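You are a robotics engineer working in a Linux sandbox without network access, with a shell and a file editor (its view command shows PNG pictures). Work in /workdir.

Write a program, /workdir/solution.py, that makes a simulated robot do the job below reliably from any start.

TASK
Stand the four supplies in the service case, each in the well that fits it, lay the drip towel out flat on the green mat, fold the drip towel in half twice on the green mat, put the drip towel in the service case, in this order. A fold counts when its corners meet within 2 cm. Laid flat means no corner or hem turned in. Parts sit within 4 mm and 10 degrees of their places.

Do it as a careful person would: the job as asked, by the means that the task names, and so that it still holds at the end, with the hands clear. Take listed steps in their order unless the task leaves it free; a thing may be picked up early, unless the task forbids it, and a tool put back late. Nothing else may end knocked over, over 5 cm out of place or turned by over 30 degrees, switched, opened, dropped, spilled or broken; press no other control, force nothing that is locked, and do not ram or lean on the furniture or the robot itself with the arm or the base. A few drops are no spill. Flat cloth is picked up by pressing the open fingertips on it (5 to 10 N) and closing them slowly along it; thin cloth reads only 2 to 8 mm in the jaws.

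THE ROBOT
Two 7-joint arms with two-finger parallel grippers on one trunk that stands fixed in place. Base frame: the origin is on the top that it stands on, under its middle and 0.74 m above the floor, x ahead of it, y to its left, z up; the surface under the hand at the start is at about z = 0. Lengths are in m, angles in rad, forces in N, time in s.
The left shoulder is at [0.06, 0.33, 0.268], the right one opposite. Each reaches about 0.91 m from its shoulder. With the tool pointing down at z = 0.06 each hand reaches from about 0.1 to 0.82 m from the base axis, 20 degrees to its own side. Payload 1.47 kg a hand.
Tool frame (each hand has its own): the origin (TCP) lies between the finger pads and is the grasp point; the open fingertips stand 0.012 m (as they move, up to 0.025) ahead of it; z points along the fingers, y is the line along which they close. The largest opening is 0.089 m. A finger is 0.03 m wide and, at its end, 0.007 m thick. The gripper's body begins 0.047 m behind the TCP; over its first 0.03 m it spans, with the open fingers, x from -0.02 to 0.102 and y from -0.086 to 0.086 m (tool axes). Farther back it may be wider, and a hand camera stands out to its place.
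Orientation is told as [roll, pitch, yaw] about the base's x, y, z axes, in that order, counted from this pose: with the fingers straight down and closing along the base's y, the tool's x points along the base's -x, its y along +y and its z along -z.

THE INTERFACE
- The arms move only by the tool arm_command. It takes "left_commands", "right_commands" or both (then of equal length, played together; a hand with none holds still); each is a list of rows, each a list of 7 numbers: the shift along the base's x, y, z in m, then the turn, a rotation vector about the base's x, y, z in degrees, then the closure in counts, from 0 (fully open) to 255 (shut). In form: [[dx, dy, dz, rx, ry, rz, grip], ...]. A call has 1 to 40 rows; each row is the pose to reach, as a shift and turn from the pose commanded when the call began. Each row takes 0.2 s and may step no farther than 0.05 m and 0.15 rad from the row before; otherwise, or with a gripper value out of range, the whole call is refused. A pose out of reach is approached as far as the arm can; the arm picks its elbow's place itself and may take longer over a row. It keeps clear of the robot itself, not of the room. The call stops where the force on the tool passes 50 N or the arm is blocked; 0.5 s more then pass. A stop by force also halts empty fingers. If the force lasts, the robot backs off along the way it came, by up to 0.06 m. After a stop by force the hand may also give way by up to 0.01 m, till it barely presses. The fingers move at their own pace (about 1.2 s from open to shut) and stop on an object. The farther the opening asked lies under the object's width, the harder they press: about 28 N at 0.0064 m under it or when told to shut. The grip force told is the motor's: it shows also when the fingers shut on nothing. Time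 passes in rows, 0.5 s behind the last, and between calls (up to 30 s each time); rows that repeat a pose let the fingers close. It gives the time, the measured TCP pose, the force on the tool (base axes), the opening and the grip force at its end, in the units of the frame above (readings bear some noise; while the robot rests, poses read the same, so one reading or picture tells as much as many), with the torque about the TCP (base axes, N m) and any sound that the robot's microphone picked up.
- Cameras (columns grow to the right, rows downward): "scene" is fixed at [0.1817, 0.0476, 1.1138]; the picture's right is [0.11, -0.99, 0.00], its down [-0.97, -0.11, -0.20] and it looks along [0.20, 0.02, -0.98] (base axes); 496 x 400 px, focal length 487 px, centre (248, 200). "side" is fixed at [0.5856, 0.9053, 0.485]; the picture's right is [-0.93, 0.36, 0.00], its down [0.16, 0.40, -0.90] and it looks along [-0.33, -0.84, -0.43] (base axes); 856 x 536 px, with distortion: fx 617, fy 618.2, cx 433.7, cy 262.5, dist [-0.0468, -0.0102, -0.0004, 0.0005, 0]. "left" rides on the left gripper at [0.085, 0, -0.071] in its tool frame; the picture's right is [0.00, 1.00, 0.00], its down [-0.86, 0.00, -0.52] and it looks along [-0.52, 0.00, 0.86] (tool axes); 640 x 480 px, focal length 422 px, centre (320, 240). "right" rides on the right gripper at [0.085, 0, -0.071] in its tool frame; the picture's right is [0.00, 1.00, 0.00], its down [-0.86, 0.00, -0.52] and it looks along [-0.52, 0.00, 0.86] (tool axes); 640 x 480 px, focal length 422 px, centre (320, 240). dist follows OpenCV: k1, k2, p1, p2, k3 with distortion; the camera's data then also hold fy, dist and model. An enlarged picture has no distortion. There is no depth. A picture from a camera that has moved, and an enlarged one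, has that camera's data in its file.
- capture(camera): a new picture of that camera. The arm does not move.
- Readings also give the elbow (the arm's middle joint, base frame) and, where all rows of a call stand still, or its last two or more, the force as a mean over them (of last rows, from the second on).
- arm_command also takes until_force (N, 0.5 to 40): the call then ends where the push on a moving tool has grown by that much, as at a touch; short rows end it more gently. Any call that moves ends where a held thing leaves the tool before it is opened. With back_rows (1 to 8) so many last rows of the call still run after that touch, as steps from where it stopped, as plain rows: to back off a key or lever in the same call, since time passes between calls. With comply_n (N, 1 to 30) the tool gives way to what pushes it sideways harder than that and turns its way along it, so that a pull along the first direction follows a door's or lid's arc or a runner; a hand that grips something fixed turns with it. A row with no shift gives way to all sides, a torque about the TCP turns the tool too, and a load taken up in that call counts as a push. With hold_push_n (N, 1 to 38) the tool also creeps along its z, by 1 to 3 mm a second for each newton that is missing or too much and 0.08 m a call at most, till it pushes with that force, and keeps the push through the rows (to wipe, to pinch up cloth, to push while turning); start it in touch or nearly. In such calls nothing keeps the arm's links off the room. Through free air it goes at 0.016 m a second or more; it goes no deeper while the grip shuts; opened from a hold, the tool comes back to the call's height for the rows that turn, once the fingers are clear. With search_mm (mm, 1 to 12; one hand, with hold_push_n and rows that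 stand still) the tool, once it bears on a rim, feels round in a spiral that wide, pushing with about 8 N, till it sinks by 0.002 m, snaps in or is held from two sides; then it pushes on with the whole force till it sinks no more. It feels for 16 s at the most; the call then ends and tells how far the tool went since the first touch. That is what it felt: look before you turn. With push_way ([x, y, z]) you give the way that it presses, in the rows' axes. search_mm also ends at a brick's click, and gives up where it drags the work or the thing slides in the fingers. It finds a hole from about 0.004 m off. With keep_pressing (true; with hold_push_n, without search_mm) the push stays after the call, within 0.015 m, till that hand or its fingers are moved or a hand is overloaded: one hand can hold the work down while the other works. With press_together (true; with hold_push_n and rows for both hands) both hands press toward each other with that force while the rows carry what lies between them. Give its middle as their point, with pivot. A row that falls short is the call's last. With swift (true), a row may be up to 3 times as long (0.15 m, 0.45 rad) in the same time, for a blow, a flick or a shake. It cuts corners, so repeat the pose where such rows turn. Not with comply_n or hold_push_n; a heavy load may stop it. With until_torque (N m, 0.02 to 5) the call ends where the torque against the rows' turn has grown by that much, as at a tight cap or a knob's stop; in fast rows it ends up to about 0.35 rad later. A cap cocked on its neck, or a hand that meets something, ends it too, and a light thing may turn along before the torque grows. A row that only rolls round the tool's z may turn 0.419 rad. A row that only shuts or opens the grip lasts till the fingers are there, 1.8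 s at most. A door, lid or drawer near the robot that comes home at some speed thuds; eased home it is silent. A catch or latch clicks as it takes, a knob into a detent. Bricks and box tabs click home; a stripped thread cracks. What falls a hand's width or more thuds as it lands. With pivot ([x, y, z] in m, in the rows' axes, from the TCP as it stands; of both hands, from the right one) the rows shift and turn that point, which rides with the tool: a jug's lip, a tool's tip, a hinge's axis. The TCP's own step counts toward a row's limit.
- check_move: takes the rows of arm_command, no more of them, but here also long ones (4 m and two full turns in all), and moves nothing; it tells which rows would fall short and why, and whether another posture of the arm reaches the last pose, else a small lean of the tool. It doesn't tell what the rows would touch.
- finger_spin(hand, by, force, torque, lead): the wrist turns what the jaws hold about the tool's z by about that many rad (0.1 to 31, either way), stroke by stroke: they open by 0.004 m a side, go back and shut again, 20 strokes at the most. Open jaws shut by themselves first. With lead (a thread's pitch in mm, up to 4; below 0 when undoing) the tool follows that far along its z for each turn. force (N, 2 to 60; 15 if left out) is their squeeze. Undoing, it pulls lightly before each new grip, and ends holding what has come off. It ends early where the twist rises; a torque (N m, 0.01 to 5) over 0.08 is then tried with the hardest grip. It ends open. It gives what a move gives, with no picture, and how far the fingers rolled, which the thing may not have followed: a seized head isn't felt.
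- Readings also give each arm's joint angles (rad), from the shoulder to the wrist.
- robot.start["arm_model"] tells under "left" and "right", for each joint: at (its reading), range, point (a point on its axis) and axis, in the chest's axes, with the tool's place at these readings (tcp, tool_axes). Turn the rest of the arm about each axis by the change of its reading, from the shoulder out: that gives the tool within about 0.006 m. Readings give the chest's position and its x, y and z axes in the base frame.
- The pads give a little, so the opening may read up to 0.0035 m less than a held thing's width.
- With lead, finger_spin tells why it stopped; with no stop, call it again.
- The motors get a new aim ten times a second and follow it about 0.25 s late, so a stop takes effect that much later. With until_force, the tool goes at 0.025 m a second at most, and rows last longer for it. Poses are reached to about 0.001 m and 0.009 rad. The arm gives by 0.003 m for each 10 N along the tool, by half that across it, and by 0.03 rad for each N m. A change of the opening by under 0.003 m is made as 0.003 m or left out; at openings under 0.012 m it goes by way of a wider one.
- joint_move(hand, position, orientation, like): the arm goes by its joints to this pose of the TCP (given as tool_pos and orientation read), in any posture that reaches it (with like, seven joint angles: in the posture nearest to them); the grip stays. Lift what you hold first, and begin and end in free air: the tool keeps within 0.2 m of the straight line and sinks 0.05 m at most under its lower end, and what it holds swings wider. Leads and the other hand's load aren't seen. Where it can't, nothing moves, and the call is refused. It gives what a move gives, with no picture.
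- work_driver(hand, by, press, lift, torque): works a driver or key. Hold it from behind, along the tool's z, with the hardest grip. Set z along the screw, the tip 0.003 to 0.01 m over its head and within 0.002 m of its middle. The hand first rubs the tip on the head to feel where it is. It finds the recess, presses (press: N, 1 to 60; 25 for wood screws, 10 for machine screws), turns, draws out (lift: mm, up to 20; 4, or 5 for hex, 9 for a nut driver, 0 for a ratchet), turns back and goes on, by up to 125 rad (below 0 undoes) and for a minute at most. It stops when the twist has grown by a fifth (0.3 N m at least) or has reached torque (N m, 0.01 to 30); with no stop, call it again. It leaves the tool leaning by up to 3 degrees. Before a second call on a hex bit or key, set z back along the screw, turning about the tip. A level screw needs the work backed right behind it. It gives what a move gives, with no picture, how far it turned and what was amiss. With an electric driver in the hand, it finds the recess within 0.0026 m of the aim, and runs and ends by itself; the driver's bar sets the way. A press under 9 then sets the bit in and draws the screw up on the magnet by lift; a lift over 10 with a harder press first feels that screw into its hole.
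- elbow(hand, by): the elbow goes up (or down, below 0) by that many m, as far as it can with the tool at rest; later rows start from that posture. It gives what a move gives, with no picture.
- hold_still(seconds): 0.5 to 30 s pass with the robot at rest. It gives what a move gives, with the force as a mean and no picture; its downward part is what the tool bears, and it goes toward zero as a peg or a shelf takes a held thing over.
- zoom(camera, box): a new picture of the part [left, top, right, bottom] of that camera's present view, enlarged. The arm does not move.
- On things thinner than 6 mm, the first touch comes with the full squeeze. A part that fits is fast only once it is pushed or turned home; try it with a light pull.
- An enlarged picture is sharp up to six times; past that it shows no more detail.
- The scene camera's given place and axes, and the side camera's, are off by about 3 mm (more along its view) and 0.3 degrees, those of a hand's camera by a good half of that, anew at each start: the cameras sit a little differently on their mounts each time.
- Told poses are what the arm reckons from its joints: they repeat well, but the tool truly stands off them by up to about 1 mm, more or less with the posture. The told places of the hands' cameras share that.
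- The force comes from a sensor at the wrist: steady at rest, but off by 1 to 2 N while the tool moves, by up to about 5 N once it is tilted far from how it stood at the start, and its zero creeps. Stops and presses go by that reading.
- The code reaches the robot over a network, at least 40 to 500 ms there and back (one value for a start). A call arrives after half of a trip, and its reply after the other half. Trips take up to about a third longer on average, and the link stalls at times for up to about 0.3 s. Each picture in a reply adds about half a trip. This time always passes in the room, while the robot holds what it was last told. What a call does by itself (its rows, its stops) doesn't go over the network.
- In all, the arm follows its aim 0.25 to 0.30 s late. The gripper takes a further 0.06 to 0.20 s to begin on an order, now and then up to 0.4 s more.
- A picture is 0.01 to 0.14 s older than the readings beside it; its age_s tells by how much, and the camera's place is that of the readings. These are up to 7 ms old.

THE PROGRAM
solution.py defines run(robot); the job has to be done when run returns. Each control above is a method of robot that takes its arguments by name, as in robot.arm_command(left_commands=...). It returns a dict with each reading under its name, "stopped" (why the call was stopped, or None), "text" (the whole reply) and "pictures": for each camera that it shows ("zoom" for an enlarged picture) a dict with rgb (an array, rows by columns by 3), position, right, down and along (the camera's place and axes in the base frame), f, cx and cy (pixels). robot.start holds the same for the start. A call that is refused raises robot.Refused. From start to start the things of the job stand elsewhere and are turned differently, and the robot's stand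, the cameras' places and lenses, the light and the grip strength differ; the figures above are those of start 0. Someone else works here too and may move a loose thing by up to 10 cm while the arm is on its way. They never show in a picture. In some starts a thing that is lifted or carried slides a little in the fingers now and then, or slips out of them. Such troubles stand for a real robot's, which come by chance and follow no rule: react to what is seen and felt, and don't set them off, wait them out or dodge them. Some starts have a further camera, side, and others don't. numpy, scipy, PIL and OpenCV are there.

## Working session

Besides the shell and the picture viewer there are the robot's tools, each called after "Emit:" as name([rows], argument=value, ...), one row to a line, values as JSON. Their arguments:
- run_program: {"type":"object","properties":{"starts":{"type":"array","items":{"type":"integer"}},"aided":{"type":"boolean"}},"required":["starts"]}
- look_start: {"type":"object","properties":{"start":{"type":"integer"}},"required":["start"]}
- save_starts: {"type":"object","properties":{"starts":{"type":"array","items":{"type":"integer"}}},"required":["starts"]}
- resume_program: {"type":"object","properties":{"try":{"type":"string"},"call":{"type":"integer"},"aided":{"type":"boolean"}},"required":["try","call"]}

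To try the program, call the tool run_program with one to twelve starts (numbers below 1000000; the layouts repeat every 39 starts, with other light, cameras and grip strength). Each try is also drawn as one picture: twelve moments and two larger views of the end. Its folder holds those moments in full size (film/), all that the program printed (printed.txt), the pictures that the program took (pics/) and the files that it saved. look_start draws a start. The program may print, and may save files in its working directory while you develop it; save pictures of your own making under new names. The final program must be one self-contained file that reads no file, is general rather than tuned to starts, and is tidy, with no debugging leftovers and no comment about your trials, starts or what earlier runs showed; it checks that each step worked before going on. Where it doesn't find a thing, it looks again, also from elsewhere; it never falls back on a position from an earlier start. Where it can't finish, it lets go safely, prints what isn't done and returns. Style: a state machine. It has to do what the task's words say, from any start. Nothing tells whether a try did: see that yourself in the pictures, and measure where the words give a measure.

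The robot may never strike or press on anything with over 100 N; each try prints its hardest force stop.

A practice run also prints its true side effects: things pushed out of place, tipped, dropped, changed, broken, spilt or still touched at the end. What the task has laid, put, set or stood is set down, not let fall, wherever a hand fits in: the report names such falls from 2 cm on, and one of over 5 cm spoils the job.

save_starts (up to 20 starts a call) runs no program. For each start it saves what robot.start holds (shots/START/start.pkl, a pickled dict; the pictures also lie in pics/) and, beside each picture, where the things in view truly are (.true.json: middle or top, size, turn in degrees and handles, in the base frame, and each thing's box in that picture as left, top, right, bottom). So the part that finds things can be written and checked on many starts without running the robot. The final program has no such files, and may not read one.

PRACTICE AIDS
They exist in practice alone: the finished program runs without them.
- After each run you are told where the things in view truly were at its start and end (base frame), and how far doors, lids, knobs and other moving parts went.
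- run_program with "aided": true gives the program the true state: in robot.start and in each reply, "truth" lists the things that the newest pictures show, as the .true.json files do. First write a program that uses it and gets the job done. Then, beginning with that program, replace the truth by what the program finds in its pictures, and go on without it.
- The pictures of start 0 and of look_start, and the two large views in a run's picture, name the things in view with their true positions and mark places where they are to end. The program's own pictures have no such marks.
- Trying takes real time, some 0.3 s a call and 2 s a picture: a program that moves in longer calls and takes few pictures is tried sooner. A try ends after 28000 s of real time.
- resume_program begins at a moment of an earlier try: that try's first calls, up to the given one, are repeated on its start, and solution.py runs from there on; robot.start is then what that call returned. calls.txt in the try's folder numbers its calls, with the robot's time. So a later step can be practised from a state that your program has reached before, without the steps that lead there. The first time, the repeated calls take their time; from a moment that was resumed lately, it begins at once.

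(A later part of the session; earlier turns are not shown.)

```bash
cd /workdir; cat src/d_vision.py src/e_models.py; cat dev/harness.py dev/exp22.py
```

```text
# ---------------------------------------------------------------- seeing

MAP_CELL = 0.0015
MAP_CORNER = vec(0.0, -0.8)
MAP_SHAPE = (540, 1000)


class View:
    """One picture with its camera."""

    def __init__(self, picture):
        self.rgb = np.ascontiguousarray(picture["rgb"])
        self.clear = np.ones(self.rgb.shape[:2], np.float32)
        self.eye = np.array(picture["position"], float)
        self.axes = np.array([picture[name] for name in ("right", "down", "along")], float)
        self.focal = float(picture["f"])
        self.centre = vec(picture["cx"], picture["cy"]) - 0.5
        self.edge_maps = {}
        self.hand = None

    def remounted(self, mount):
        """The same picture with the camera shifted and turned in its own axes."""
        view = copy.copy(self)
        view.eye, view.axes = self.eye + mount[:3] @ self.axes, turn(mount[3:]) @ self.axes
        return view

    def project(self, points):
        local = (np.asarray(points) - self.eye) @ self.axes.T
        return self.centre + self.focal * local[..., :2] / np.maximum(local[..., 2:], 1e-3)

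    def on_plane(self, pixels, z):
        flat = (np.asarray(pixels, float) - self.centre) / self.focal
        rays = flat @ self.axes[:2] + self.axes[2]
        return (self.eye + rays * (z - self.eye[2]) / rays[..., 2:])[..., :2]

    def sample(self, image, points):
        pixels = self.project(points).astype(np.float32)
        return cv2.remap(image, pixels[..., 0], pixels[..., 1], cv2.INTER_LINEAR)

    def sees(self, points):
        return self.sample(self.clear, points) > 0.99

    def edge_map(self, sigma):
        """At each pixel the squared slope of the colour, as a vector at twice its angle."""
        if sigma not in self.edge_maps:
            down, right = np.gradient(blur(np.float32(self.rgb), sigma) * sigma ** 0.7, axis=(0, 1))
            self.edge_maps[sigma] = np.dstack([(right ** 2 - down ** 2).mean(2), (2 * right * down).mean(2)])
        return self.edge_maps[sigma]

    def mask_fingers(self, pose, opening):
        self.hand = pose
        for side in (-1, 1):
            block = [(x, side * (opening / 2 + y), z) for x in (-0.02, 0.018)
                     for y, z in ((-0.003, 0.024), (0.012, 0.024), (-0.003, -0.05), (0.04, -0.05))]
            pixels = self.project(pose.place(np.array(block)))
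            cv2.fillConvexPoly(self.clear, cv2.convexHull(pixels.astype(np.int32)), 0)


def blur(image, sigma):
    return cv2.GaussianBlur(image, (0, 0), sigma)


def hue_mask(rgb, hues, saturation, value):
    hsv = cv2.cvtColor(blur(rgb, 0.8), cv2.COLOR_RGB2HSV)
    return cv2.inRange(hsv, (hues[0], saturation, value), (hues[1], 255, 255)).astype(np.float32) / 255


def yellow(rgb):
    return hue_mask(rgb, (17, 36), 95, 50)


def green(rgb):
    return hue_mask(rgb, (50, 100), 45, 35)


def map_points(z):
    i, j = np.indices(MAP_SHAPE)
    return np.dstack([MAP_CORNER[0] + i * MAP_CELL, MAP_CORNER[1] + j * MAP_CELL, np.full(MAP_SHAPE, z)])


def from_map(contour):
    return MAP_CORNER + contour.reshape(-1, 2)[:, ::-1] * MAP_CELL


def disc(radius):
    size = 2 * int(round(radius / MAP_CELL)) + 1
    return cv2.getStructuringElement(cv2.MORPH_ELLIPSE, (size, size))


def largest_blob(mask):
    count, labels, stats, _ = cv2.connectedComponentsWithStats(mask.astype(np.uint8))
    if count < 2:
        return np.zeros(mask.shape, np.uint8)
    return (labels == 1 + np.argmax(stats[1:, cv2.CC_STAT_AREA])).astype(np.uint8)


def colour_map(views, colour, z):
    """Cells that every view which sees them shows in the colour, and the cells seen."""
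    points = map_points(z)
    seen, other = np.zeros(MAP_SHAPE, bool), np.zeros(MAP_SHAPE, bool)
    for view in views:
        visible = view.sees(points)
        seen |= visible
        other |= visible & (view.sample(colour(view.rgb), points) < 0.5)
    return seen & ~other, seen


class Square(NamedTuple):
    """A rectangle on the table: `angle` is that of its first side."""
    centre: np.ndarray
    angle: float
    size: np.ndarray

    @classmethod
    def around(cls, points):
        centre, size, degrees = cv2.minAreaRect(np.float32(points * 1000))
        angle = wrap(np.radians(degrees), np.pi / 2)
        if abs(wrap(angle - np.radians(degrees), np.pi)) > 1:
            size = size[::-1]
        return cls(np.array(centre) / 1000, angle, np.array(size) / 1000)

    def place(self, ahead, left):
        return self.centre + ahead * along(self.angle) + left * perp(along(self.angle))

    def local(self, points):
        return (points - self.centre) @ np.array([along(self.angle), perp(along(self.angle))]).T

    def corners(self):
        a, b = self.size / 2
        return np.array([self.place(*c) for c in ((a, b), (-a, b), (-a, -b), (a, -b))])

    def beyond(self, points):
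        """How far the points lie outside; below zero inside."""
        return (np.abs(self.local(points)) - self.size / 2).max(-1)

    def wall_balls(self, height):
        """Balls that stand for walls of this height round the rectangle."""
        inner = Square(self.centre, self.angle, self.size - 0.02).corners()
        spots = [a + s * (b - a) for a, b in zip(inner, np.roll(inner, 1, 0))
                 for s in np.linspace(0, 1, int(norm(b - a) / 0.02), endpoint=False)]
        return np.array([[*spot, height - 0.015, 0.015] for spot in spots])


def find_box(patch, size):
    """The rectangle of this size that the patch fills best and overflows least, with its score."""
    shrink, best = 2, (-1.0, None)
    small = cv2.resize(patch.astype(np.float32), None, fx=1 / shrink, fy=1 / shrink,
                       interpolation=cv2.INTER_AREA)
    offsets = np.moveaxis(np.mgrid[-36:37, -36:37], 0, -1) * shrink * MAP_CELL
    for angle in np.radians(np.arange(-90, 90, 10)):
        beyond = (np.abs(Square(vec(0, 0), angle, size).local(offsets)) - size / 2).max(-1)
        inside, ring = beyond < -0.002, (beyond > 0.005) & (beyond < 0.02)
        scores = cv2.filter2D(small, -1, np.float32(inside / inside.sum() - ring / ring.sum()),
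                              borderType=cv2.BORDER_CONSTANT)
        cell = np.unravel_index(np.argmax(scores), scores.shape)
        if scores[cell] > best[0]:
            best = scores[cell], Square(MAP_CORNER + (shrink * np.array(cell) + 0.5) * MAP_CELL, angle, size)
    return best


def find_mat(views):
    patch = cv2.morphologyEx(np.uint8(colour_map(views, green, 0.0)[0]), cv2.MORPH_CLOSE, disc(0.004))
    patch = largest_blob(cv2.morphologyEx(patch, cv2.MORPH_OPEN, disc(0.006)))
    if patch.sum() * MAP_CELL ** 2 < 0.03:
        raise Setback("the mat is not in view")
    return Square.around(from_map(cv2.findNonZero(patch)))


class Relief:
    """Heights of the towel, from matching the grain of its weave in two views."""
    CELL = 0.001
    LEVELS = np.r_[-0.002:0.016:0.001, 0.016:0.06:0.0015]
    UNKNOWN = 0.02

    def __init__(self, views, mat, rim):
        both = np.vstack([mat.corners(), rim])
        self.origin = both.min(0) - 0.03
        x, y = np.float32(np.mgrid[[slice(a, b, self.CELL) for a, b in zip(self.origin, both.max(0) + 0.03)]])
        ground = np.dstack([x, y, 0 * x])
        grains = [self.grain(view, ground, yellow) for view in views]
        shift = self.register(*(blur(self.grain(view, ground, green), 1) for view in views))
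        grains[1] = cv2.warpAffine(grains[1], shift, x.shape[::-1], flags=cv2.INTER_LINEAR | cv2.WARP_INVERSE_MAP)
        (top, left), (bottom, right) = np.int32((np.array([rim.min(0) - 0.02, rim.max(0) + 0.02]) - self.origin) / self.CELL)
        x, y = x[top:bottom, left:right], y[top:bottom, left:right]
        scores = np.array([self.match(*(self.lifted(view, grain, x, y, z) for view, grain in zip(views, grains)))
                           for z in self.LEVELS])
        levels = self.LEVELS[:, None, None]
        weights = np.exp(25 * (scores - scores.max(0))) * (np.abs(levels - self.LEVELS[scores.argmax(0)]) < 0.0031)
        self.heights = np.where(scores.max(0) > 0.27, (weights * levels).sum(0) / weights.sum(0), self.UNKNOWN)
        self.corner = vec(x[1, 1], y[1, 1])

    @staticmethod
    def grain(view, ground, colour):
        """The fine pattern of what has this colour, as if it lay on the table."""
        mask = cv2.erode(np.float32((view.sample(colour(view.rgb), ground) > 0.5) & view.sees(ground)), np.ones((5, 5)))
        light = np.log(view.sample(np.float32(view.rgb), ground)[..., :2].sum(2) + 10) * mask
        fine, coarse = (blur(light, sigma) / (blur(mask, sigma) + 1e-4) for sigma in (0.9, 3.5))
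        detail = (fine - coarse) * mask
        return np.tanh(detail / (2.25 * np.median(np.abs(detail[mask > 0])) + 1e-6)) if mask.any() else detail

    @staticmethod
    def register(first, second):
        """The small affine shift that lays two pictures of the mat's grid on each other."""
        scores = cv2.matchTemplate(second, first[8:-8, 8:-8], cv2.TM_CCORR)
        row, column = np.array(np.unravel_index(scores.argmax(), scores.shape)) - 8
        shift = np.float32([[1, 0, column], [0, 1, row]])
        try:
            return cv2.findTransformECC(first, second, shift.copy(), cv2.MOTION_AFFINE, (3, 20, 1e-3), None, 3)[1]
        except cv2.error:
            return shift

    def lifted(self, view, grain, x, y, z):
        spread = z / (view.eye[2] - z)
        rows, columns = ((c + (c - eye) * spread - origin) / self.CELL for c, eye, origin in zip((x, y), view.eye, self.origin))
        return cv2.remap(grain, np.float32(columns), np.float32(rows), cv2.INTER_LINEAR)

    @staticmethod
    def match(a, b):
        ab, aa, bb = (blur(cv2.resize(product, None, fx=1 / 3, fy=1 / 3, interpolation=cv2.INTER_AREA), 2)
                      for product in (a * b, a * a, b * b))
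        return ab / (np.sqrt(aa * bb) + 0.03)

    def __call__(self, points):
        cells = np.moveaxis((points - self.corner) / (3 * self.CELL), -1, 0)
        return ndimage.map_coordinates(self.heights, cells, order=1, cval=self.UNKNOWN)


class Outline:
    """The towel's rim seen from above, anticlockwise, with a point every SPACING."""
    SPACING = 0.002

    def __init__(self, blob):
        contours = cv2.findContours(blob, cv2.RETR_EXTERNAL, cv2.CHAIN_APPROX_NONE)[0]
        rim = ndimage.gaussian_filter1d(from_map(max(contours, key=len)), 1.2, axis=0, mode="wrap")
        if cv2.contourArea(np.float32(rim), oriented=True) < 0:
            rim = rim[::-1]
        rim = np.vstack([rim, rim[:1]])
        run = np.r_[0, np.cumsum(np.linalg.norm(np.diff(rim, axis=0), axis=1))]
        steps = np.arange(0, run[-1], self.SPACING)
        self.points = np.column_stack([np.interp(steps, run, rim[:, k]) for k in (0, 1)])
        self.area = float(cv2.contourArea(np.float32(self.points)))
        self.centre = MAP_CORNER + np.array(ndimage.center_of_mass(blob)) * MAP_CELL
        self.box = Square.around(self.points)

    def covers(self, point):
        return cv2.pointPolygonTest(np.float32(self.points), tuple(point), False) > 0

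    def hem(self, index, sense):
        """Direction of the rim as it leaves a point, forward or backward."""
        near = self.points[(index + sense * np.arange(4, 21)) % len(self.points)]
        way = np.linalg.svd(near - near.mean(0))[2][0]
        return way * np.sign(way @ (near[-1] - near[0]))

    def bends(self, span):
        steps = round(span / self.SPACING)
        before = self.points - np.roll(self.points, steps, 0)
        after = np.roll(self.points, -steps, 0) - self.points
        return wrap(np.arctan2(after[:, 1], after[:, 0]) - np.arctan2(before[:, 1], before[:, 0]))

    def tips(self):
        """The points at which two straight pieces of the rim meet at a right angle or so, or more sharply."""
        bends = self.bends(0.026)
        peaks = (bends == ndimage.maximum_filter1d(bends, 19, mode="wrap")) & (bends > np.radians(45))
        return [self.points[i] for i in np.flatnonzero(peaks) if self.hem(i, 1) @ self.hem(i, -1) > np.cos(2.0)]

    def fills(self, size, short, over, notch):
        """Tells if this is a rectangle of about this size, with no deeper notch at a corner or in a side."""
        excess = self.box.size - size
        gaps = np.linalg.norm(self.points[:, None] - self.box.corners(), axis=2).min(0)
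        dbg('fills', excess, gaps, -self.box.beyond(self.points).min())
        return -short < excess.min() and (excess < over).all() and max(*gaps, -self.box.beyond(self.points).min()) < notch




def sharpest_line(view, outline):
    """How much the sharpest line well inside the outline stands out from the weave."""
    cells = np.moveaxis(np.mgrid[-0.11:0.11:0.001, -0.11:0.11:0.001], 0, -1)
    points = np.dstack([outline.centre + cells, np.full(cells.shape[:2], 0.003)])
    cloth = ndimage.binary_fill_holes(view.sample(yellow(view.rgb), points) > 0.5)
    inner = ndimage.binary_erosion(cloth, iterations=20)
    light = np.log(view.sample(np.float32(view.rgb), points).sum(2) + 10)
    light, lines = np.where(cloth, light, light[inner].mean()), []
    for angle in np.radians(np.arange(0, 180, 10)):
        a, b = np.moveaxis(Square(vec(0, 0), angle, None).local(np.moveaxis(np.mgrid[-24:25, -24:25], 0, -1)), -1, 0)
        step = np.exp(-a ** 2 / 162) * b * (np.exp(-b ** 2 / 2) - np.exp(-b ** 2 / 12.5) / 15.6)
        ridge = np.exp(-a ** 2 / 162 - b ** 2 / 2.88) * (1 - b ** 2 / 1.44)
        lines.append(np.hypot(*(cv2.filter2D(light, -1, (k - k.mean()) / np.abs(k).sum()) for k in (step, ridge))))
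    lines = np.max(lines, axis=0)[inner]
    return lines.max() / np.median(lines)

# ---------------------------------------------------------------- fitting rigid things to pictures

def ring(size, z, centre=(0.0, 0.0)):
    """Corner points of a level circle of one size, or a level rectangle of two."""
    if np.isscalar(size):
        flat = size / 2 * np.array([along(angle) for angle in np.arange(32) * np.pi / 16])
    else:
        flat = Square(vec(0, 0), 0.0, np.array(size)).corners()
    return np.column_stack([flat + centre, np.full(len(flat), z)])


def dots(starts, ends):
    """Points about 2 mm apart on the segments, with their directions and their segments' numbers."""
    counts = np.ceil(np.linalg.norm(ends - starts, axis=1) / 0.0028).astype(int)
    owners = np.repeat(np.arange(len(starts)), counts)
    shares = np.concatenate([(np.arange(count) + 0.5) / count for count in counts])
    return starts[owners] + shares[:, None] * (ends - starts)[owners], (ends - starts)[owners], owners


class Solid:
    """The convex body that some rings of points span."""

    def __init__(self, *rings):
        hull = ConvexHull(np.vstack(rings))
        self.normals, self.offsets = hull.equations[:, :3], hull.equations[:, 3]
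        edges = np.array([(face, other, *np.delete(hull.simplices[face], k))
                          for face, others in enumerate(hull.neighbors) for k, other in enumerate(others)
                          if face < other and self.normals[face] @ self.normals[other] < 0.9999])
< truncated lines 320-368 >
...elf.pose.place(spots), np.full(len(spots), radius)])

    def hides(self, eye, points, margin):
        return self.model.hides(self.pose.local(eye), self.pose.local(points), margin)

    def sight(self, view, others):
        """The points of its edges that the view should show, and twice the angle of the slope there."""
        spots, ways = self.model.edges(self.pose.local(view.eye))
        spots, ways = self.pose.place(spots), ways @ self.pose.R.T
        shown = view.sees(spots[None])[0]
        for other in others:
            shown &= ~other.hides(view.eye, spots, 0.001)
        run = view.project(spots + 0.01 * ways) - view.project(spots)
        return spots[shown], 2 * np.arctan2(run[shown, 0], -run[shown, 1])

    def match(self, sights, trials, sigma):
        """For each trial shift and turn, the mean strength of the pictures' edges under its own."""
        total, count, turns = 0.0, 8, turn(trials[:, 3:]).transpose(0, 2, 1)
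        for view, spots, angles in sights:
            slopes = view.sample(view.edge_map(sigma), self.pose.p + trials[:, None, :3] + (spots - self.pose.p) @ turns)
            strength = np.sqrt(np.clip(slopes[..., 0] * np.cos(angles) + slopes[..., 1] * np.sin(angles), 0, None))
            total, count = total + (strength / (strength + 7)).sum(1), count + len(spots)
        return total / count + np.zeros(len(trials))

    def fitted(self, views, moves, others=()):
        """The thing where it matches the pictures best; each move is a shift and turn that it may take either way."""
        sights = [(view, *self.sight(view, others)) for view in views]
        sights = [sight for sight in sights if len(sight[1])]
        random, moves = np.random.default_rng(0), np.array(moves)
        trials = np.vstack([np.zeros(len(moves)), random.uniform(-1, 1, (300 * len(moves), len(moves)))])
        for step in range(14):
            scores = self.match(sights, trials @ moves, 1.8 if step < 3 else 0.9) - 0.01 * (trials ** 2).sum(1)
            best = trials[np.argsort(-scores)[:12]]
            a, b, c = best[random.integers(12, size=(3, 70))]
            trials = np.vstack([best, a + 0.7 * (b - c) + random.normal(0, 0.15 * 0.75 ** step, a.shape)])
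        move = best[0] @ moves
        return Thing(self.model, Pose(self.pose.p + move[:3], turn(move[3:]) @ self.pose.R), scores.max())


def slides(shift, spin=0.0):
    """The moves of a thing that stays on its floor."""
    return [move for move in np.diag([shift, shift, 0, 0, 0, spin]) if move.any()]


def best_of(things):
    return max(things, key=lambda thing: thing.score, default=Thing(None, None))


# ---------------------------------------------------------------- calibrating the hand cameras

FINGER_OUTLINE = np.array([(14.8, 51.7, -1), (14.8, 51.7, 11), (14.8, 44.3, 11), (-14.8, 44.3, 11), (-14.8, 44.3, -20)])
OPEN_FINGERS = Model([], [np.vstack([FINGER_OUTLINE, FINGER_OUTLINE[-2:0:-1]]) * (1, side, 1) / 1000 for side in (1, -1)])
FINGER_MARKS = np.array([(0, 0.046, 0.005), (0, -0.046, 0.005)])


def finger_pixels(view):
    """Where the picture of a hand camera shows the marks on the open fingers."""
    bare, axes = copy.copy(view), view.hand.R.T
    bare.clear = np.ones_like(view.clear)
    moves = [np.r_[0.007 * axis, 0, 0, 0] for axis in axes] + [np.r_[0, 0, 0, 0.012 * axes[2]]]
    return view.project(Thing(OPEN_FINGERS, view.hand).fitted([bare], moves).pose.place(FINGER_MARKS))


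def mat_edge_pixels(view, mat):
    """Pixels at which the green of the mat gives way to the bare table."""
    corners, steps, pixels = mat.corners(), np.linspace(-0.012, 0.012, 49), []
    for a, b in zip(corners, np.roll(corners, 1, 0)):
        stations = a + np.linspace(0.05, 0.95, 40)[:, None] * (b - a)
        outward = unit((a + b) / 2 - mat.centre)
        points = np.dstack([stations[:, None] + steps[:, None] * outward, np.zeros((40, 49))])
        red = view.sample(np.float32(view.rgb[..., 0]), points)
        inside, outside = np.median(red[:, :10], axis=1), np.median(red[:, -10:], axis=1)
        good = view.sees(points).all(1) & (outside > inside + 25)
        good &= view.sample(green(view.rgb), points[:, :10]).mean(1) > 0.7
        good &= view.sample(1 - hue_mask(view.rgb, (0, 180), 70, 0), points[:, -10:]).min(1) > 0.9
        for line, profile, low, high in zip(points[good], red[good], inside[good], outside[good]):
            k = np.argmax(profile > (low + high) / 2)
            share = ((low + high) / 2 - profile[k - 1]) / (profile[k] - profile[k - 1] + 1e-6)
            pixels.append(view.project(line[k - 1] + share * (line[k] - line[k - 1])))
    return np.reshape(pixels, (-1, 2))


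def calibrate(looks, mat):
    """The hand cameras' mounting errors and the mat, from each hand's looks at its edges and at the fingers."""
    edges = [(k, view, mat_edge_pixels(view, mat)) for k, hand in enumerate(HANDS) for view in looks[hand]]
    fingers = [(k, view, finger_pixels(view)) for k, hand in enumerate(HANDS) for view in looks[hand]]

    def misfit(x):
        square, mounts = Square(x[:2], x[2], x[3:5]), x[5:].reshape(2, 6)
        gaps = [square.beyond(view.remounted(mounts[k]).on_plane(pixels, 0.0)) / 0.003 for k, view, pixels in edges]
        gaps += [(view.remounted(mounts[k]).project(view.hand.place(FINGER_MARKS)) - pixels).ravel() / 0.5
                 for k, view, pixels in fingers]
        return np.concatenate(gaps + [x[5:] / 0.003])

    x = least_squares(misfit, np.r_[mat.centre, mat.angle, mat.size, np.zeros(12)], loss="soft_l1", x_scale=0.001).x
    dbg('calib', x, [len(e[2]) for e in edges], np.round(misfit(x)[-36:-12], 1))
    return dict(zip(HANDS, x[5:].reshape(2, 6))), Square(x[:2], x[2], x[3:5])

# ================= dev harness
import re, os, json, time, traceback, pickle
np.set_printoptions(precision=3,suppress=True,linewidth=200)
def log(*a):
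    with open('log.txt','a') as f: print(*a,file=f)
def jd(o): return o.tolist() if hasattr(o,'tolist') else str(o)
class Spy:
    def __init__(s,robot):
        s.r=robot; s.start=robot.start; s.Refused=robot.Refused; s.n=0; s.k=0; s.truth=robot.start.get('truth'); s.last=robot.start; s.tag='pic'; s.t0=time.time()
    def __getattr__(s,name):
        f=getattr(s.r,name)
        def call(**kw):
            s.k+=1
            try: r=f(**kw)
            except s.Refused as e:
                log(f'  #{s.k} {name} REFUSED',str(e)[:300]); raise
            if r.get('truth') is not None and r.get('pictures'): s.truth=r['truth']
            if 'left_tool_pos' in r:
                s.last=r
                hs=[h for h in HANDS if h+'_commands' in kw or kw.get('hand')==h] or HANDS
                extra=[l[:160] for l in r['text'].split('\n') if l and not l.startswith(('left_','right_','chest','time','stopped','left joints','right joints'))]
                opt={k:v for k,v in kw.items() if k not in('left_commands','right_commands','hand','position','orientation','like')}
                nr=len(kw.get(hs[0]+'_commands',[]))
                dq=f" dq={np.abs(np.array(kw['like'])-r[hs[0]+'_joint angles']).max():.2f}" if 'like' in kw else ''
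                log(f"  #{s.k} [{r['time_s']:.1f}/{time.time()-s.t0:.0f}] {name[:5]}{nr or ''} {opt or ''}{dq}",*[f"| {h[0]} {np.array(r[h+'_tool_pos'])} {np.round(r[h+'_orientation'],2)} F={np.round(r[h+'_wrist_force'],1)} w={r[h+'_width']} g={r[h+'_grip_force']} q={np.round(r[h+'_joint angles'],1)}" for h in hs],('STOP '+r['stopped'][:120]) if r['stopped'] else '',extra or '')
            for c,pic in (r.get('pictures') or {}).items():
                s.n+=1; nm=f'x{s.n:03d}_{s.tag}_{kw.get("camera",c)[0]}'+('z' if c=='zoom' else '')
                cv2.imwrite(nm+'.png',pic['rgb'][...,::-1])
                json.dump({k:v for k,v in pic.items() if k!='rgb'}|{'truth':r.get('truth'),'read':{k:v for k,v in s.last.items() if k.startswith(('left_','right_','time'))}},open(nm+'.json','w'),default=jd)
                log(f'  #{s.k} {nm}')
            return r
        return call
    def T(s,name):
        c=[t for t in (s.truth or []) if t['name']==name]
        return c[0] if c else None
    def snap(s,tag,cam):
        old=s.tag; s.tag=tag
        try: s.capture(camera=cam)
        except Exception as e: pass
        s.tag=old
SPY=None; SNAPS={}
LAST={'n':0}; HOOKS={}
def dbg(tag,*a):
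    if tag=='survey': LAST['survey']=a[0]; return
    if tag in HOOKS: return HOOKS[tag](*a)
    a=[(f"<{x.pose.p} y{heading(x.pose.R[:,0]):.2f} s{x.score:.2f}>" if x.pose else '<none>') if isinstance(x,Thing) else x for x in a]
    if tag.startswith('act'):
        LAST['n']+=1; log(tag,[np.round(p.point,3).tolist() for p in a[0]])
        try: draw_outline(LAST['survey'],LAST['w'].outline(LAST['survey'])[0],f"o{LAST['n']:02d}{tag[4:]}.png",a[0],LAST['w'].mat)
        except Exception as e: log('draw failed',e)
        return
    if tag in('letgo','hung') : log(tag,[SPY.last[h+'_width'] for h in a[0]])
    else: log(tag,*a)
    for cam in SNAPS.get(tag,()):
        for c in (a[0] if cam=='hands' else [cam]): SPY.snap(tag.replace(' ',''),c)
def draw_outline(survey,o,name,pinches=(),mat=None):
    P=map_points(0.003); acc=np.zeros(MAP_SHAPE+(3,),np.float32); w=np.zeros(MAP_SHAPE,np.float32)
    for v in survey:
        k=v.sees(P); acc+=v.sample(v.rgb,P)*k[...,None]; w+=k
    im=np.ascontiguousarray((acc/np.maximum(w,1)[...,None]).astype(np.uint8)[...,::-1])
    px=lambda p:tuple(int(round(x)) for x in ((np.array(p)[:2]-MAP_CORNER)/MAP_CELL)[::-1])
    if o is not None:
        for p in o.points[::2]: cv2.circle(im,px(p),0,(0,0,0),1)
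        for c in o.tips(): cv2.circle(im,px(c),3,(255,255,255),1)
    for p in pinches or ():
        cv2.line(im,px(p.point-0.022*p.way),px(p.point+0.022*p.way),(0,0,255),3)
    t=SPY.T('drip towel') if SPY else None
    for c in (t or {}).get('own_corners',[]): cv2.circle(im,px(c),4,(255,0,0),2)
    cy=px(vec(0,(mat.centre[1] if mat else 0)-0.1))[0]
    im=im[60:450,max(cy-270,0):cy+250][::-1,::-1].copy()
    if t: cv2.putText(im,f"{t.get('lies_open')}",(5,380),0,0.8,(0,0,255),2)
    cv2.imwrite(name,im)
def run(robot):
    global SPY
    SPY=Spy(robot); S=int(re.search(r'start(\d+)',os.getcwd()).group(1))
    if 'arm_model' not in SPY.start:
        st=robot.hold_still(seconds=0.5); st['arm_model']=pickle.load(open(f'/workdir/shots/{S}/start.pkl','rb'))['arm_model']; SPY.start=st
    try: experiment(SPY,S)
    except Exception: log(traceback.format_exc())
    log('END')

def corners(tag):
    t=SPY.T('drip towel')
    if not t: return log(tag,'none')
    C=np.array(t['own_corners']); log(tag,t['lies_open'],'top',t['top_z'],'z',[int(round(z*1000)) for z in C[:,2]],'d',[int(round(1000*norm((C[i]-C[j])[:2]))) for i,j in ((0,1),(1,2),(2,3),(3,0),(0,2),(1,3))],(C[:,:2]*1000).astype(int).tolist())
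    return t
def true0(S,name):
    import glob
    return [t for f in sorted(glob.glob(f'/workdir/shots/{S%39}/pics/000_*.true.json'))[::-1] for t in json.load(open(f))['things'] if t['name']==name]
def true_case(S):
    t=[t for t in true0(S,'service case') if 'centre' in t][0]
    return Square(np.array(t['centre'][:2]),np.radians(t['yaw']),vec(.204,.256))
def true_tray(S):
    c=true_case(S)
    return Square(c.place(0,0.024),c.angle,vec(.196,.199))

def next_variant(S):
    import fcntl
    with open('/workdir/dev/variants.json','r+') as f:
        fcntl.flock(f,fcntl.LOCK_EX); d=json.load(f); k=str(S) if str(S) in d else 'any'
        v=d[k].pop(0) if len(d[k])>1 else d[k][0]
        f.seek(0); f.truncate(); json.dump(d,f)
    return v
def side_zoom(tag,point,r=0.11):
    cams=LAST.get('cams') or pickle.load(open(f"/workdir/shots/{LAST['S']}/start.pkl",'rb'))['pictures']
    c='side' if 'side' in cams else 'scene'; v=View(cams[c]); u=v.project(point); k=v.focal*r/norm(point-v.eye); H,W=v.rgb.shape[:2]
    old=SPY.tag; SPY.tag=tag
    try: SPY.zoom(camera=c,box=[int(max(0,u[0]-k*1.3)),int(max(0,u[1]-k)),int(min(W,u[0]+k*1.3)),int(min(H,u[1]+k))])
    except Exception as e: log('zoom failed',e)
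    SPY.tag=old
def restore(spy,S,run):
    """Body and TowelWork as they were in an earlier run."""
    b=Body(spy); w=TowelWork(b); LAST['w']=w; LAST['S']=S; b.obstacles['case']=true_case(S).wall_balls(0.03)
    txt=open(f'/workdir/runs/{run}_start{S}/log.txt').read()
    x=np.array([float(t) for t in re.search(r'calib \[([^\]]*)\]',txt).group(1).split()])
    b.mounts=dict(zip(HANDS,x[5:].reshape(2,6))); w.mat=Square(x[:2],x[2],x[3:5])
    return b,w

def spread_of(t):
    C=np.array(t['own_corners'])[:,:2]; d=sorted(norm(C[i]-C[j]) for i in range(4) for j in range(i)); return d
def on_state(name,job):
    SPY.tag={'ORIENT':'cal','SURVEY':'survey','STAND':'stand','INSPECT':'watch' if job.folds is None else 'fold'}.get(name,name.lower().replace('_',''))
    LAST['w']=job.towel; LAST['job']=job; log('STATE',name)
def on_inspected(job):
    t=corners('towel'); o=job.shape.outline; log('area %.3f'%(o.area/TOWEL**2),o.box.size,'off %.3f'%job.towel.mat.beyond(o.points).max())
    if t and t['lies_open']<0.6:
        log('uv',(o.box.local(np.array(t['own_corners'])[:,:2])*1000).round().astype(int).tolist())
def sup_truth(job):
    c=SPY.T('service case')
    if not c or 'centre' not in c: return log('no case truth')
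    sq=Square(np.array(c['centre'][:2]),np.radians(c['yaw']),CASE_SIZE); C=upright(at(sq.place(*-CASE_MIDDLE),0),sq.angle); out=[]
    for s in SUPPLIES:
        t=SPY.T(s.name)
        out.append(f"{s.name.split()[-1]} "+(f"{1000*norm(s.well(C).p[:2]-t['centre'][:2]):.1f}/{1000*t['foot_top_z'][0]:.0f}/{t['tilt']}" if t else '?'))
    log('SUPPLIES',*out,'case',c['centre'][:2],c['yaw'])
    return Square(sq.place(0,0.024),sq.angle,COMPARTMENT_SIZE)
def on_confirmed(job):
    t=corners('stowed'); tray=sup_truth(job)
    if t and tray: log('in tray',(tray.local(np.array(t['own_corners'])[:,:2])*1000).round().astype(int).tolist(),(tray.local(np.array(t['corners'])[:,:2])*1000).round().astype(int).tolist())
HOOKS.update(state=on_state,inspected=on_inspected,confirmed=on_confirmed)

def experiment(spy,S):
    LAST['S']=S%39; LAST['cams']=spy.start['pictures']; log('cams',list(LAST['cams']))
    job=Job(spy); w=job.towel; old=w.bring; b=job.body
    def bring(plan):
        if SPY.tag not in('foldagain',): return old(plan)
        mid=lambda:np.mean([b.pose(h).p for h in plan.paths],0)
        side_zoom('za',mid()-0.02*UP,0.1); corners('  st a')
        b.haul(plan.leg(2,-6)); dbg('hung',list(plan.paths)); side_zoom('zb',mid()-0.09*UP,0.13); corners('  st b')
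        b.haul(plan.leg(-6,-2),0.03); side_zoom('zc',at(mid(),0.02)+vec(0.04,0,0),0.11); corners('  st c')
    w.bring=bring
    oldsurvey=job.supplies.survey
    def survey(*a): oldsurvey(*a); sup_truth(job)
    job.supplies.survey=survey
    oldstates=job.states
    def states():
        d=oldstates()
        if time.time()-spy.t0>2300: d[State.FLATTEN]=(None,None,0)
        return d
    job.states=states
    job.run()
```

```bash
cd /workdir; python3 dev/sum2.py 043 | cut -c1-420; cat dev/exp23.py | head -40; sed -n 28,85p src/e_models.py
```

```text
== 179784 ('890', '2317') !STAND: stopped in row 2 (left hand): it sank a srch Q231 draw Q271 draw S195 [1.34 Tf -73 5.7] spread !FLATTEN: stopped in row 17 (left hand): the held Q307 [2.59 Ff 70 7.6] spread Q258 draw S169 draw Q275 draw S229 [0.74 Tf -96 2.5] spread 0.99 fold S5 fold2 w41 w48 Q17 stow !STOW: stopped in row 13 (left hand): the held w48 Q12 Q12 draw Q190 draw S153 [3.76 Tf 79 4.3] spread S182 [1.36 Tf
== 282234 ('1105', '3165') srch Q231 draw Q243 [1.97 Ff -52 1.6] spread S198 [0.36 Tf -48 2.8] spread 0.85 [0.35 Tf -89 5.3] spread 0.97 [-0.12 Tf 6 4.4] spread 0.9 [0.25 Tf 4 2.2] spread 0.97 fold S7 fold2 w36 w43 Q12 stow w43 Q9 Q9 draw Q197 [3.62 Ff -74 3.3] spread Q307 [1.9 Ff -23 1.7] spread S97 draw S218 [2.12 Tn 58 5.0] spread 0.94 [0.42 Tf -91 7.8] spread 0.96 [0.08 Tf 3 4.6] spread 0.98 fold S11 fold2 w43 w4
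== 349946 ('946', '2306') !STAND: stopped in row 2 (left hand): it sank a srch Q228 draw S141 [3.36 Tn 59 3.0] spread 0.71 [0.49 Tf -67 5.0] spread 0.98 fold S4 fold2 w45 w45 Q13 stow !STOW: stopped in row 13 (left hand): the held w48 Q7 Q7 draw Q227 draw S170 [2.04 Tn 51 3.3] spread 0.96 [0.26 Tf -92 4.5] spread 0.98 fold S2 fold2 w35 w45 Q13 stow w40 Q27 Q27 draw Q213 [3.97 Ff -3 7.2] spread S147 [2.61 Ff 19 1.4] s
== 446570 ('1022', '2792') !STAND: stopped in row 2 (left hand): it sank a srch Q221 draw S99 [2.6 Tf -52 4.6] spread 0.95 [0.44 Tf -5 5.7] spread 1.0 fold S5 fold2 w36 w47 Q12 stow w51 Q11 Q11 draw Q188 [3.66 Tf -100 2.0] spread S28 [0.83 Tf -20 5.1] spread S142 draw Q249 draw S116 [3.12 Ff -13 2.9] spread S142 draw S148 [2.25 Tf -95 9.6] spread 0.74 [0.53 Tf -95 1.7] spread 0.97 fold S7 fold2 w32 w40 Q45
== 663555 ('996', '2388') Q216 draw S235 [4.08 Ff -94 1.5] spread S115 [1.71 Ff 14 4.8] spread S119 [2.45 Tf -41 3.5] spread 0.99 fold S3 fold2 w43 w53 Q8 stow w36 Q24 Q24 draw Q73 draw Q230 draw Q273 [5.28 Fn 28 1.3] spread S97 draw Q264 [3.21 Ff 29 4.7] spread !FLATTEN: stopped in row 2 (left hand): the held  <the towel is not in the fingers> Q266 [3.41 Ff -74 1.4] spread 0.84 [0.09 Tf -9 2.5] spread 0.97 [0.01 Tf 
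== 689817 ('995', '2327') !STAND: stopped in row 2 (left hand): it sank a srch srch Q234 draw <the right arm cannot go there> Q234 draw S162 [0.86 Tf -54 5.3] spread 0.98 fold S4 fold2 w36 w45 Q9 stow w57 Q8 Q8 draw S107 [3.97 Tf -64 1000.0] draw S156 [2.31 Tn 78 8.1] spread 0.91 [0.68 Tf 4 4.9] spread 0.98 fold S9 fold2 w39 w48 Q10 stow w36 Q21 Q21 draw S108 [1.9 Ff -15 7.3] spread 0.76 [1.38 Tf 31 2.4] spread 0.95
== 747335 ('1068', '2935') !STAND: stopped in row 2 (left hand): it sank a srch !STAND: stopped in row 2 (left hand): it sank a srch Q223 draw S146 [4.12 Tf -57 1000.0] [4.22 Fn 55 5.6] spread 0.62 [1.3 Tf -46 5.3] spread <the left hand did not arrive> 0.85 [0.28 Tf 3 1.3] spread 0.89 [-0.1 Tf -7 1.1] spread 0.96 [0.26 Tf 81 1000.0] [0.42 Tf -9 1.2] spread 0.97 [-0.02 Tf -3 1.5] spread 0.97 fold S5 fold2 w39 w45 !FOL
== 790955 ('1196', '3085') <the left arm cannot go there> <the left arm cannot go there> Q196 draw Q139 draw S124 [4.36 Ff -63 4.2] spread 0.65 draw 0.63 [0.32 Tf 81 4.5] spread 0.99 [0.29 Tn 7 5.9] spread 0.99 fold S7 fold2 w35 w45 Q44 draw Q62 draw S21 [1.43 Tn 69 5.6] spread <the left arm cannot go there> S21 [1.07 Tn 68 5.1] spread S19 [2.3 Tf 0 2.8] spread S54 draw S23 [0.66 Tf 75 4.5] spread 0.96 [-0.01 Tf -5 4
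== 804766 ('965', '2377') Q215 draw Q179 [3.29 Ff -40 1000.0] [3.82 Ff -26 2.5] spread Q275 [3.16 Ff -23 1.2] spread 0.74 [0.57 Tn 74 4.1] spread 0.96 fold S6 fold2 w40 w40 Q19 stow !STOW: stopped in row 1 (left hand): the held  w7 <the fingers did not catch all layers cleanly> Q18 draw Q15 draw Q193 [4.02 Ff 47 1000.0] [4.19 Tf 9 1.5] spread S196 [1.86 Tf 1 1.3] spread S193 draw S175 [1.03 Tf 82 1000.0] [1.15 Tf 81 
== 828803 ('1093', '2308') !STAND: stopped in row 2 (left hand): it sank a srch Q214 draw 0.61 [0.53 Tf 53 5.9] spread 0.98 fold S9 fold2 w36 w40 Q21 stow w32 <the fingers did not catch all layers cleanly> Q25 draw S36 [3.55 Tn 72 2.6] spread <the towel is not in the fingers> S35 [3.46 Ff -87 1.3] spread 0.8 [0.75 Tf -83 5.5] spread 0.96 [0.36 Tf 4 4.0] spread 0.98 fold S1 fold2 w36 w52 Q16 stow w52 Q17 Q17 draw <the
== 898339 ('1002', '2663') !STAND: stopped in row 2 (left hand): it sank a srch !STAND: stopped in row 2 (left hand): it sank a srch Q211 draw Q196 draw Q312 [4.64 Tn 76 5.3] spread Q249 draw S153 [2.58 Tf -63 7.1] spread 0.92 [0.42 Tf 9 1.3] spread 0.94 [-0.01 Tf -6 1.2] spread 0.99 fold S5 fold2 w40 w43 Q15 stow w50 Q17 Q17 draw S162 [1.96 Tf 11 2.2] spread 0.77 [0.8 Tf -78 1000.0] [0.87 Tf -78 1.4] spread 0.97 fol
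== 947609 ('1045', '2481') !STAND: stopped in row 2 (left hand): it sank a srch !STAND: stopped in row 2 (left hand): it sank a srch Q218 draw S154 draw S120 [3.1 Ff -18 5.1] spread 0.73 [0.39 Tf 17 2.0] spread 0.99 fold S9 fold2 w38 w45 Q14 stow w38 Q19 Q19 draw !FLATTEN: stopped in row 2 (right hand): the held <the towel is not in the fingers> Q19 draw Q215 [3.79 Ff -64 1.7] spread Q314 draw S168 [3.44 Tf 89 1000.0

def experiment(spy,S):
    LAST['S']=S%39; LAST['cams']=spy.start['pictures']; log('cams',list(LAST['cams']))
    job=Job(spy); w=job.towel; old=w.bring; b=job.body
    def bring(plan):
        if SPY.tag not in('foldagain',): return old(plan)
        mid=lambda:np.mean([b.pose(h).p for h in plan.paths],0)
        side_zoom('za',mid()-0.02*UP,0.1); corners('  st a')
        b.haul(plan.leg(2,-6)); dbg('hung',list(plan.paths)); side_zoom('zb',mid()-0.09*UP,0.13); corners('  st b')
        b.haul(plan.leg(-6,-2),0.03); side_zoom('zc',at(mid(),0.02)+vec(0.04,0,0),0.11); corners('  st c')
    oldsurvey=job.supplies.survey
    def survey(*a): oldsurvey(*a); sup_truth(job)
    job.supplies.survey=survey
    oldstates=job.states
    def states():
        d=oldstates()
        if time.time()-spy.t0>2300: d[State.FLATTEN]=(None,None,0)
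        return d
    job.states=states
    oldin=w.lies_in
    def lies_in(tray):
        ok=oldin(tray); log('verdict',ok)
        return ok and job.visits[State.CONFIRM]>1
    w.lies_in=lies_in
    job.run()
                          for face, others in enumerate(hull.neighbors) for k, other in enumerate(others)
                          if face < other and self.normals[face] @ self.normals[other] < 0.9999])
        self.spots, self.ways, owners = dots(hull.points[edges[:, 2]], hull.points[edges[:, 3]])
        self.faces = edges[owners, :2]
        self.sharp = self.normals[self.faces].prod(1).sum(1) < 0.9

    def heights(self, points):
        return points @ self.normals.T + self.offsets

    def edges(self, eye):
        first, second = (self.heights(eye) > 0)[self.faces].T
        shown = (first != second) | (first & second & self.sharp)
        return self.spots[shown], self.ways[shown]

    def hides(self, eye, points, margin):
        start, end = self.heights(points) - margin, self.heights(eye) - margin
        crossing = start / (start - end + 1e-12)
        return np.where(end < start, crossing, 0).max(1).clip(0) < np.where(end > start, crossing, 1).min(1)


class Model:
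    """A rigid thing in its own axes: its solids, and closed lines that show on it."""

    def __init__(self, solids, lines=()):
        self.solids = solids
        self.marks = [dots(line, np.roll(line, 1, 0))[:2] for line in lines]

    def edges(self, eye):
        spots, ways = map(np.vstack, zip(*[solid.edges(eye) for solid in self.solids], *self.marks))
        shown = ~self.hides(eye, spots, -0.0002)
        return spots[shown], ways[shown]

    def hides(self, eye, points, margin):
        return np.any([np.zeros(len(points))] + [solid.hides(eye, points, margin) for solid in self.solids], 0)

    def distance(self, points):
        return min(solid.heights(points).max(1).min() for solid in self.solids)


class Thing(NamedTuple):
    """A model in its place, and how well the pictures bear that out."""
    model: Model
    pose: Pose
    score: float = 0.0

    def distance(self, points):
        return self.model.distance(self.pose.local(points))

    def balls(self, radius):
        spots = np.vstack([solid.spots[::12] for solid in self.model.solids])
        return np.column_stack([self.pose.place(spots), np.full(len(spots), radius)])

    def hides(self, eye, points, margin):
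        return self.model.hides(self.pose.local(eye), self.pose.local(points), margin)

    def sight(self, view, others):
        """The points of its edges that the view should show, and twice the angle of the slope there."""
        spots, ways = self.model.edges(self.pose.local(view.eye))
```

```bash
cd /workdir; grep -h -E "^(lowered|searched|SUPPLIES)" runs/043_start747335/log.txt | cut -c1-200; grep -n -B12 -A12 "searched" runs/043_start747335/log.txt | cut -c1-330 | head -60
```

```text
SUPPLIES bridge 240.1/4/0 tub 221.8/4/0 dropper 142.6/4/0 bottle 107.5/4/0 case [0.305, 0.227] 133.0
lowered 0.0153
searched [-0.003  0.001  0.002]
SUPPLIES bridge 2.2/4/18 tub 218.2/4/0 dropper 141.6/4/0 bottle 106.1/4/0 case [0.307, 0.224] 133.0
lowered 0.0157
searched [-0.001  0.    -0.   ]
SUPPLIES bridge 3.5/4/18 tub 0.7/4/0 dropper 142.2/4/0 bottle 106.9/4/0 case [0.306, 0.225] 133.0
lowered -0.0005
SUPPLIES bridge 3.5/4/18 tub 0.7/4/0 dropper 1.5/4/0 bottle 106.9/4/0 case [0.306, 0.225] 133.0
lowered 0.0005
SUPPLIES bridge 3.5/4/18 tub 0.7/4/0 dropper 1.5/4/0 bottle 0.5/4/0 case [0.306, 0.225] 133.0
SUPPLIES bridge 3.5/4/18 tub 0.7/4/0 dropper 1.5/4/0 bottle 0.5/4/0 case [0.306, 0.225] 133.0
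SUPPLIES bridge 3.5/4/18 tub 0.7/4/0 dropper 1.5/4/0 bottle 0.5/4/0 case [0.306, 0.225] 133.0
SUPPLIES bridge 3.5/4/18 tub 0.7/4/0 dropper 1.5/4/0 bottle 0.5/4/0 case [0.306, 0.225] 133.0
54-  #28 x009_stand_l
55-well look power bridge <[0.378 0.297 0.   ] y2.33 s0.70>
56-  #29 [53.9/67] arm_c13  | l [0.532 0.205 0.126] [ 0.01 -0.45  2.41] F=[ 0.3 -0.5 -0.4] w=0.0279 g=0.0 q=[ 2.8 -0.7 -2.3  1.6 -0.6  1.6 -0. ]  
57-  #30 [55.0/68] hold_ {'seconds': 0.5} | l [0.532 0.206 0.126] [ 0.01 -0.45  2.41] F=[ 0.1 -0.4 -0.3] w=0.0279 g=0.0 q=[ 2.8 -0.7 -2.3  1.6 -0.6  1.6 -0. ] | r [ 0.42 -0.52  0.36] [ 0.3   0.31 -1.56] F=[0.  0.1 0. ] w=0.0888 g=0.0 q=[-1.  -0.3  0.2  2.   0.5  1.4 -2.4]  
58-  #31 x010_stand_l
59-close look power bridge <[0.532 0.206 0.004] y2.41 s0.58>
60-  #32 [58.9/73] arm_c8 {'until_force': 5.0} | l [0.531 0.207 0.05 ] [-0.   -0.45  2.41] F=[ 0.2 -0.6 -0.2] w=0.0279 g=0.1 q=[ 2.8 -0.8 -2.3  1.7 -0.7  1.5  0. ]  
61-  #33 [60.8/74] arm_c1  | l [0.531 0.207 0.05 ] [-0.   -0.45  2.41] F=[ 0.3 -0.5 -0.2] w=0.012 g=23.8 q=[ 2.8 -0.8 -2.3  1.7 -0.7  1.5  0. ]  
62-  #34 [64.6/79] arm_c16  | l [0.335 0.343 0.075] [-0.   -0.46  2.33] F=[ 0.1 -0.5 -0.1] w=0.012 g=23.9 q=[ 2.1  0.2 -1.9  2.6 -0.1  1.  -0.6]  
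63-  #35 [66.5/82] arm_c14 {'until_force': 4.0} | l [0.335 0.343 0.066] [-0.   -0.45  2.33] F=[ 0.2 -0.6  0.3] w=0.012 g=24.0 q=[ 2.1  0.2 -1.9  2.6 -0.1  0.9 -0.6] STOP stopped in row 6 (left hand): the force on the tool changed by as much as was asked; the commanded pose now lies on the  
64-lowered 0.0153
65-  #36 [76.5/100] arm_c2 {'hold_push_n': 9.0, 'search_mm': 4.0, 'push_way': [0, 0, -1]} | l [0.331 0.344 0.053] [ 0.   -0.34  2.31] F=[ 0.3 -0.5  1.1] w=0.012 g=24.4 q=[ 2.1  0.3 -2.   2.7  0.   0.8 -0.7] STOP stopped in row 2 (left hand): it sank and bears again, or is held from two sides; the commanded pose is now the measur
66:searched [-0.003  0.001  0.002]
67-  #37 [77.5/102] arm_c1  | l [0.331 0.344 0.053] [ 0.   -0.34  2.31] F=[ 0.3 -0.2  0.1] w=0.0201 g=0.1 q=[ 2.1  0.3 -2.   2.7  0.   0.8 -0.7]  
68-  #38 [78.8/103] arm_c3  | l [0.331 0.344 0.098] [-0.   -0.34  2.31] F=[ 0.3 -0.4 -0.1] w=0.0201 g=0.1 q=[ 2.3  0.4 -2.1  2.7  0.2  1.  -0.9]  
69-  #39 [81.1/105] arm_c4  | l [0.432 0.274 0.181] [ 0.   -0.45  2.37] F=[ 0.4 -0.4 -0.1] w=0.0201 g=0.1 q=[ 2.1 -0.2 -1.8  2.1 -0.4  1.5 -0.3]  
70-STATE SURVEY
71-enter 0.43 [('left', 1)]
72-  #40 [85.1/110] joint  dq=0.04 | l [0.4   0.289 0.359] [0.   0.46 1.57] F=[ 0.5  0.4 -0.2] w=0.0201 g=0.1 q=[ 1.9  0.7 -2.4  2.1  0.8  1.8 -2.2]  
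73-  #41 [87.0/112] arm_c1  | l [0.4   0.289 0.358] [0.   0.46 1.57] F=[ 0.4  0.6 -0.1] w=0.0885 g=0.1 q=[ 1.9  0.7 -2.4  2.1  0.8  1.8 -2.2]  
74-  #42 [88.1/113] hold_ {'seconds': 0.5} | l [0.4   0.289 0.358] [0.   0.46 1.57] F=[ 0.5  0.5 -0.3] w=0.0885 g=0.0 q=[ 1.9  0.7 -2.4  2.1  0.8  1.8 -2.2] | r [ 0.42 -0.52  0.36] [ 0.3   0.31 -1.56] F=[0.1 0.3 0. ] w=0.0888 g=0.0 q=[-1.  -0.3  0.2  2.   0.5  1.4 -2.4]  
75-  #43 x011_survey_l
76-case <[0.381 0.293 0.   ] y2.32 s0.65>
77-found inhibitor bottle <[0.534 0.262 0.004] y0.00 s0.62>
78-found dye dropper <[0.536 0.314 0.004] y0.00 s0.65>
--
87-  #47 x012_stand_l
88-well look test strip tub <[0.381 0.292 0.   ] y2.31 s0.75>
89-  #48 [101.3/131] arm_c12  | l [0.531 0.149 0.136] [ 0.    0.25 -1.59] F=[ 0.3 -0.1  0.2] w=0.0411 g=0.1 q=[ 2.8 -0.5 -2.2  1.9 -0.7  1.2  2.4]  
90-  #49 [102.4/132] hold_ {'seconds': 0.5} | l [0.531 0.149 0.136] [ 0.    0.25 -1.59] F=[0.1 0.  0. ] w=0.0411 g=0.0 q=[ 2.8 -0.5 -2.2  1.9 -0.7  1.2  2.4] | r [ 0.42 -0.52  0.36] [ 0.3   0.31 -1.56] F=[-0.1  0.4 -0.1] w=0.0888 g=0.0 q=[-1.  -0.3  0.2  2.   0.5  1.4 -2.4]  
91-  #50 x013_stand_l
92-close look test strip tub <[0.53  0.148 0.004] y-1.60 s0.54>
93-  #51 [106.3/137] arm_c8 {'until_force': 5.0} | l [0.531 0.149 0.061] [ 0.    0.25 -1.6 ] F=[ 0.4 -0.2  0. ] w=0.0411 g=0.0 q=[ 2.8 -0.6 -2.3  1.9 -0.8  1.1  2.5]  
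94-  #52 [107.8/138] arm_c1  | l [0.531 0.148 0.061] [ 0.    0.26 -1.6 ] F=[ 0.3 -0.2 -0.1] w=0.0249 g=24.2 q=[ 2.8 -0.6 -2.3  2.  -0.8  1.1  2.5]  
95-  #53 [111.2/144] arm_c14  | l [0.374 0.3   0.085] [ 0.    0.24 -0.83] F=[ 0.4 -0.3 -0.2] w=0.0249 g=24.5 q=[ 2.4  0.2 -2.2  2.6  0.   0.8  2.5]  
96-  #54 [112.9/146] arm_c14 {'until_force': 4.0} | l [0.374 0.3   0.077] [ 0.    0.24 -0.83] F=[ 0.1 -0.1  0.7] w=0.0249 g=23.7 q=[ 2.4  0.2 -2.2  2.6 -0.   0.8  2.5] STOP stopped in row 6 (left hand): the force on the tool changed by as much as was asked; the commanded pose now lies on the  
97-lowered 0.0157
98-  #55 [117.5/155] arm_c2 {'hold_push_n': 9.0, 'search_mm': 4.0, 'push_way': [0, 0, -1]} | l [0.372 0.301 0.061] [-0.    0.26 -0.82] F=[ 0.1 -0.6  0.2] w=0.0249 g=23.8 q=[ 2.3  0.1 -2.1  2.6 -0.1  0.8  2.6] STOP stopped in row 2 (left hand): it sank and bears again, or is held from two sides; the commanded pose is now the meas
99:searched [-0.001  0.    -0.   ]
100-  #56 [118.5/157] arm_c1  | l [0.372 0.301 0.061] [-0.    0.26 -0.82] F=[ 0.3 -0.5 -0.5] w=0.0336 g=0.1 q=[ 2.3  0.1 -2.1  2.6 -0.1  0.8  2.6]  
101-  #57 [120.0/158] arm_c4  | l [0.373 0.301 0.106] [ 0.    0.26 -0.82] F=[ 0.1 -0.3 -0.3] w=0.0336 g=0.0 q=[ 2.4  0.3 -2.2  2.6  0.1  0.9  2.4]  
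102-  #58 [121.4/160] arm_c4  | l [0.452 0.225 0.191] [ 0.    0.25 -1.21] F=[ 0.  -0.1 -0.4] w=0.0336 g=0.1 q=[ 2.4  0.1 -2.1  2.2 -0.1  1.2  2.3]  
103-STATE SURVEY
104-enter 0.64 [('left', 1)]
105-  #59 [127.5/166] joint  dq=0.03 | l [0.4   0.289 0.358] [-0.    0.45  1.57] F=[ 0.4  0.2 -0.2] w=0.0336 g=0.1 q=[ 1.9  0.7 -2.4  2.1  0.8  1.8 -2.2]  
106-  #60 [129.4/168] arm_c1  | l [0.4   0.289 0.358] [-0.    0.45  1.57] F=[ 0.5  0.1 -0.2] w=0.0888 g=0.1 q=[ 1.9  0.7 -2.4  2.1  0.8  1.8 -2.2]  
107-  #61 [130.4/169] hold_ {'seconds': 0.5} | l [0.4   0.289 0.358] [-0.    0.45  1.57] F=[ 0.5  0.  -0.3] w=0.0888 g=0.1 q=[ 1.9  0.7 -2.4  2.1  0.8  1.8 -2.2] | r [ 0.42 -0.52  0.36] [ 0.3   0.31 -1.56] F=[0.1 0.  0.2] w=0.0888 g=0.0 q=[-1.  -0.3  0.2  2.   0.5  1.4 -2.4]  
108-  #62 x014_survey_l
109-case <[0.38  0.294 0.   ] y2.32 s0.65>
110-found inhibitor bottle <[0.534 0.262 0.004] y0.00 s0.61>
111-found dye dropper <[0.535 0.314 0.004] y0.00 s0.66>
```

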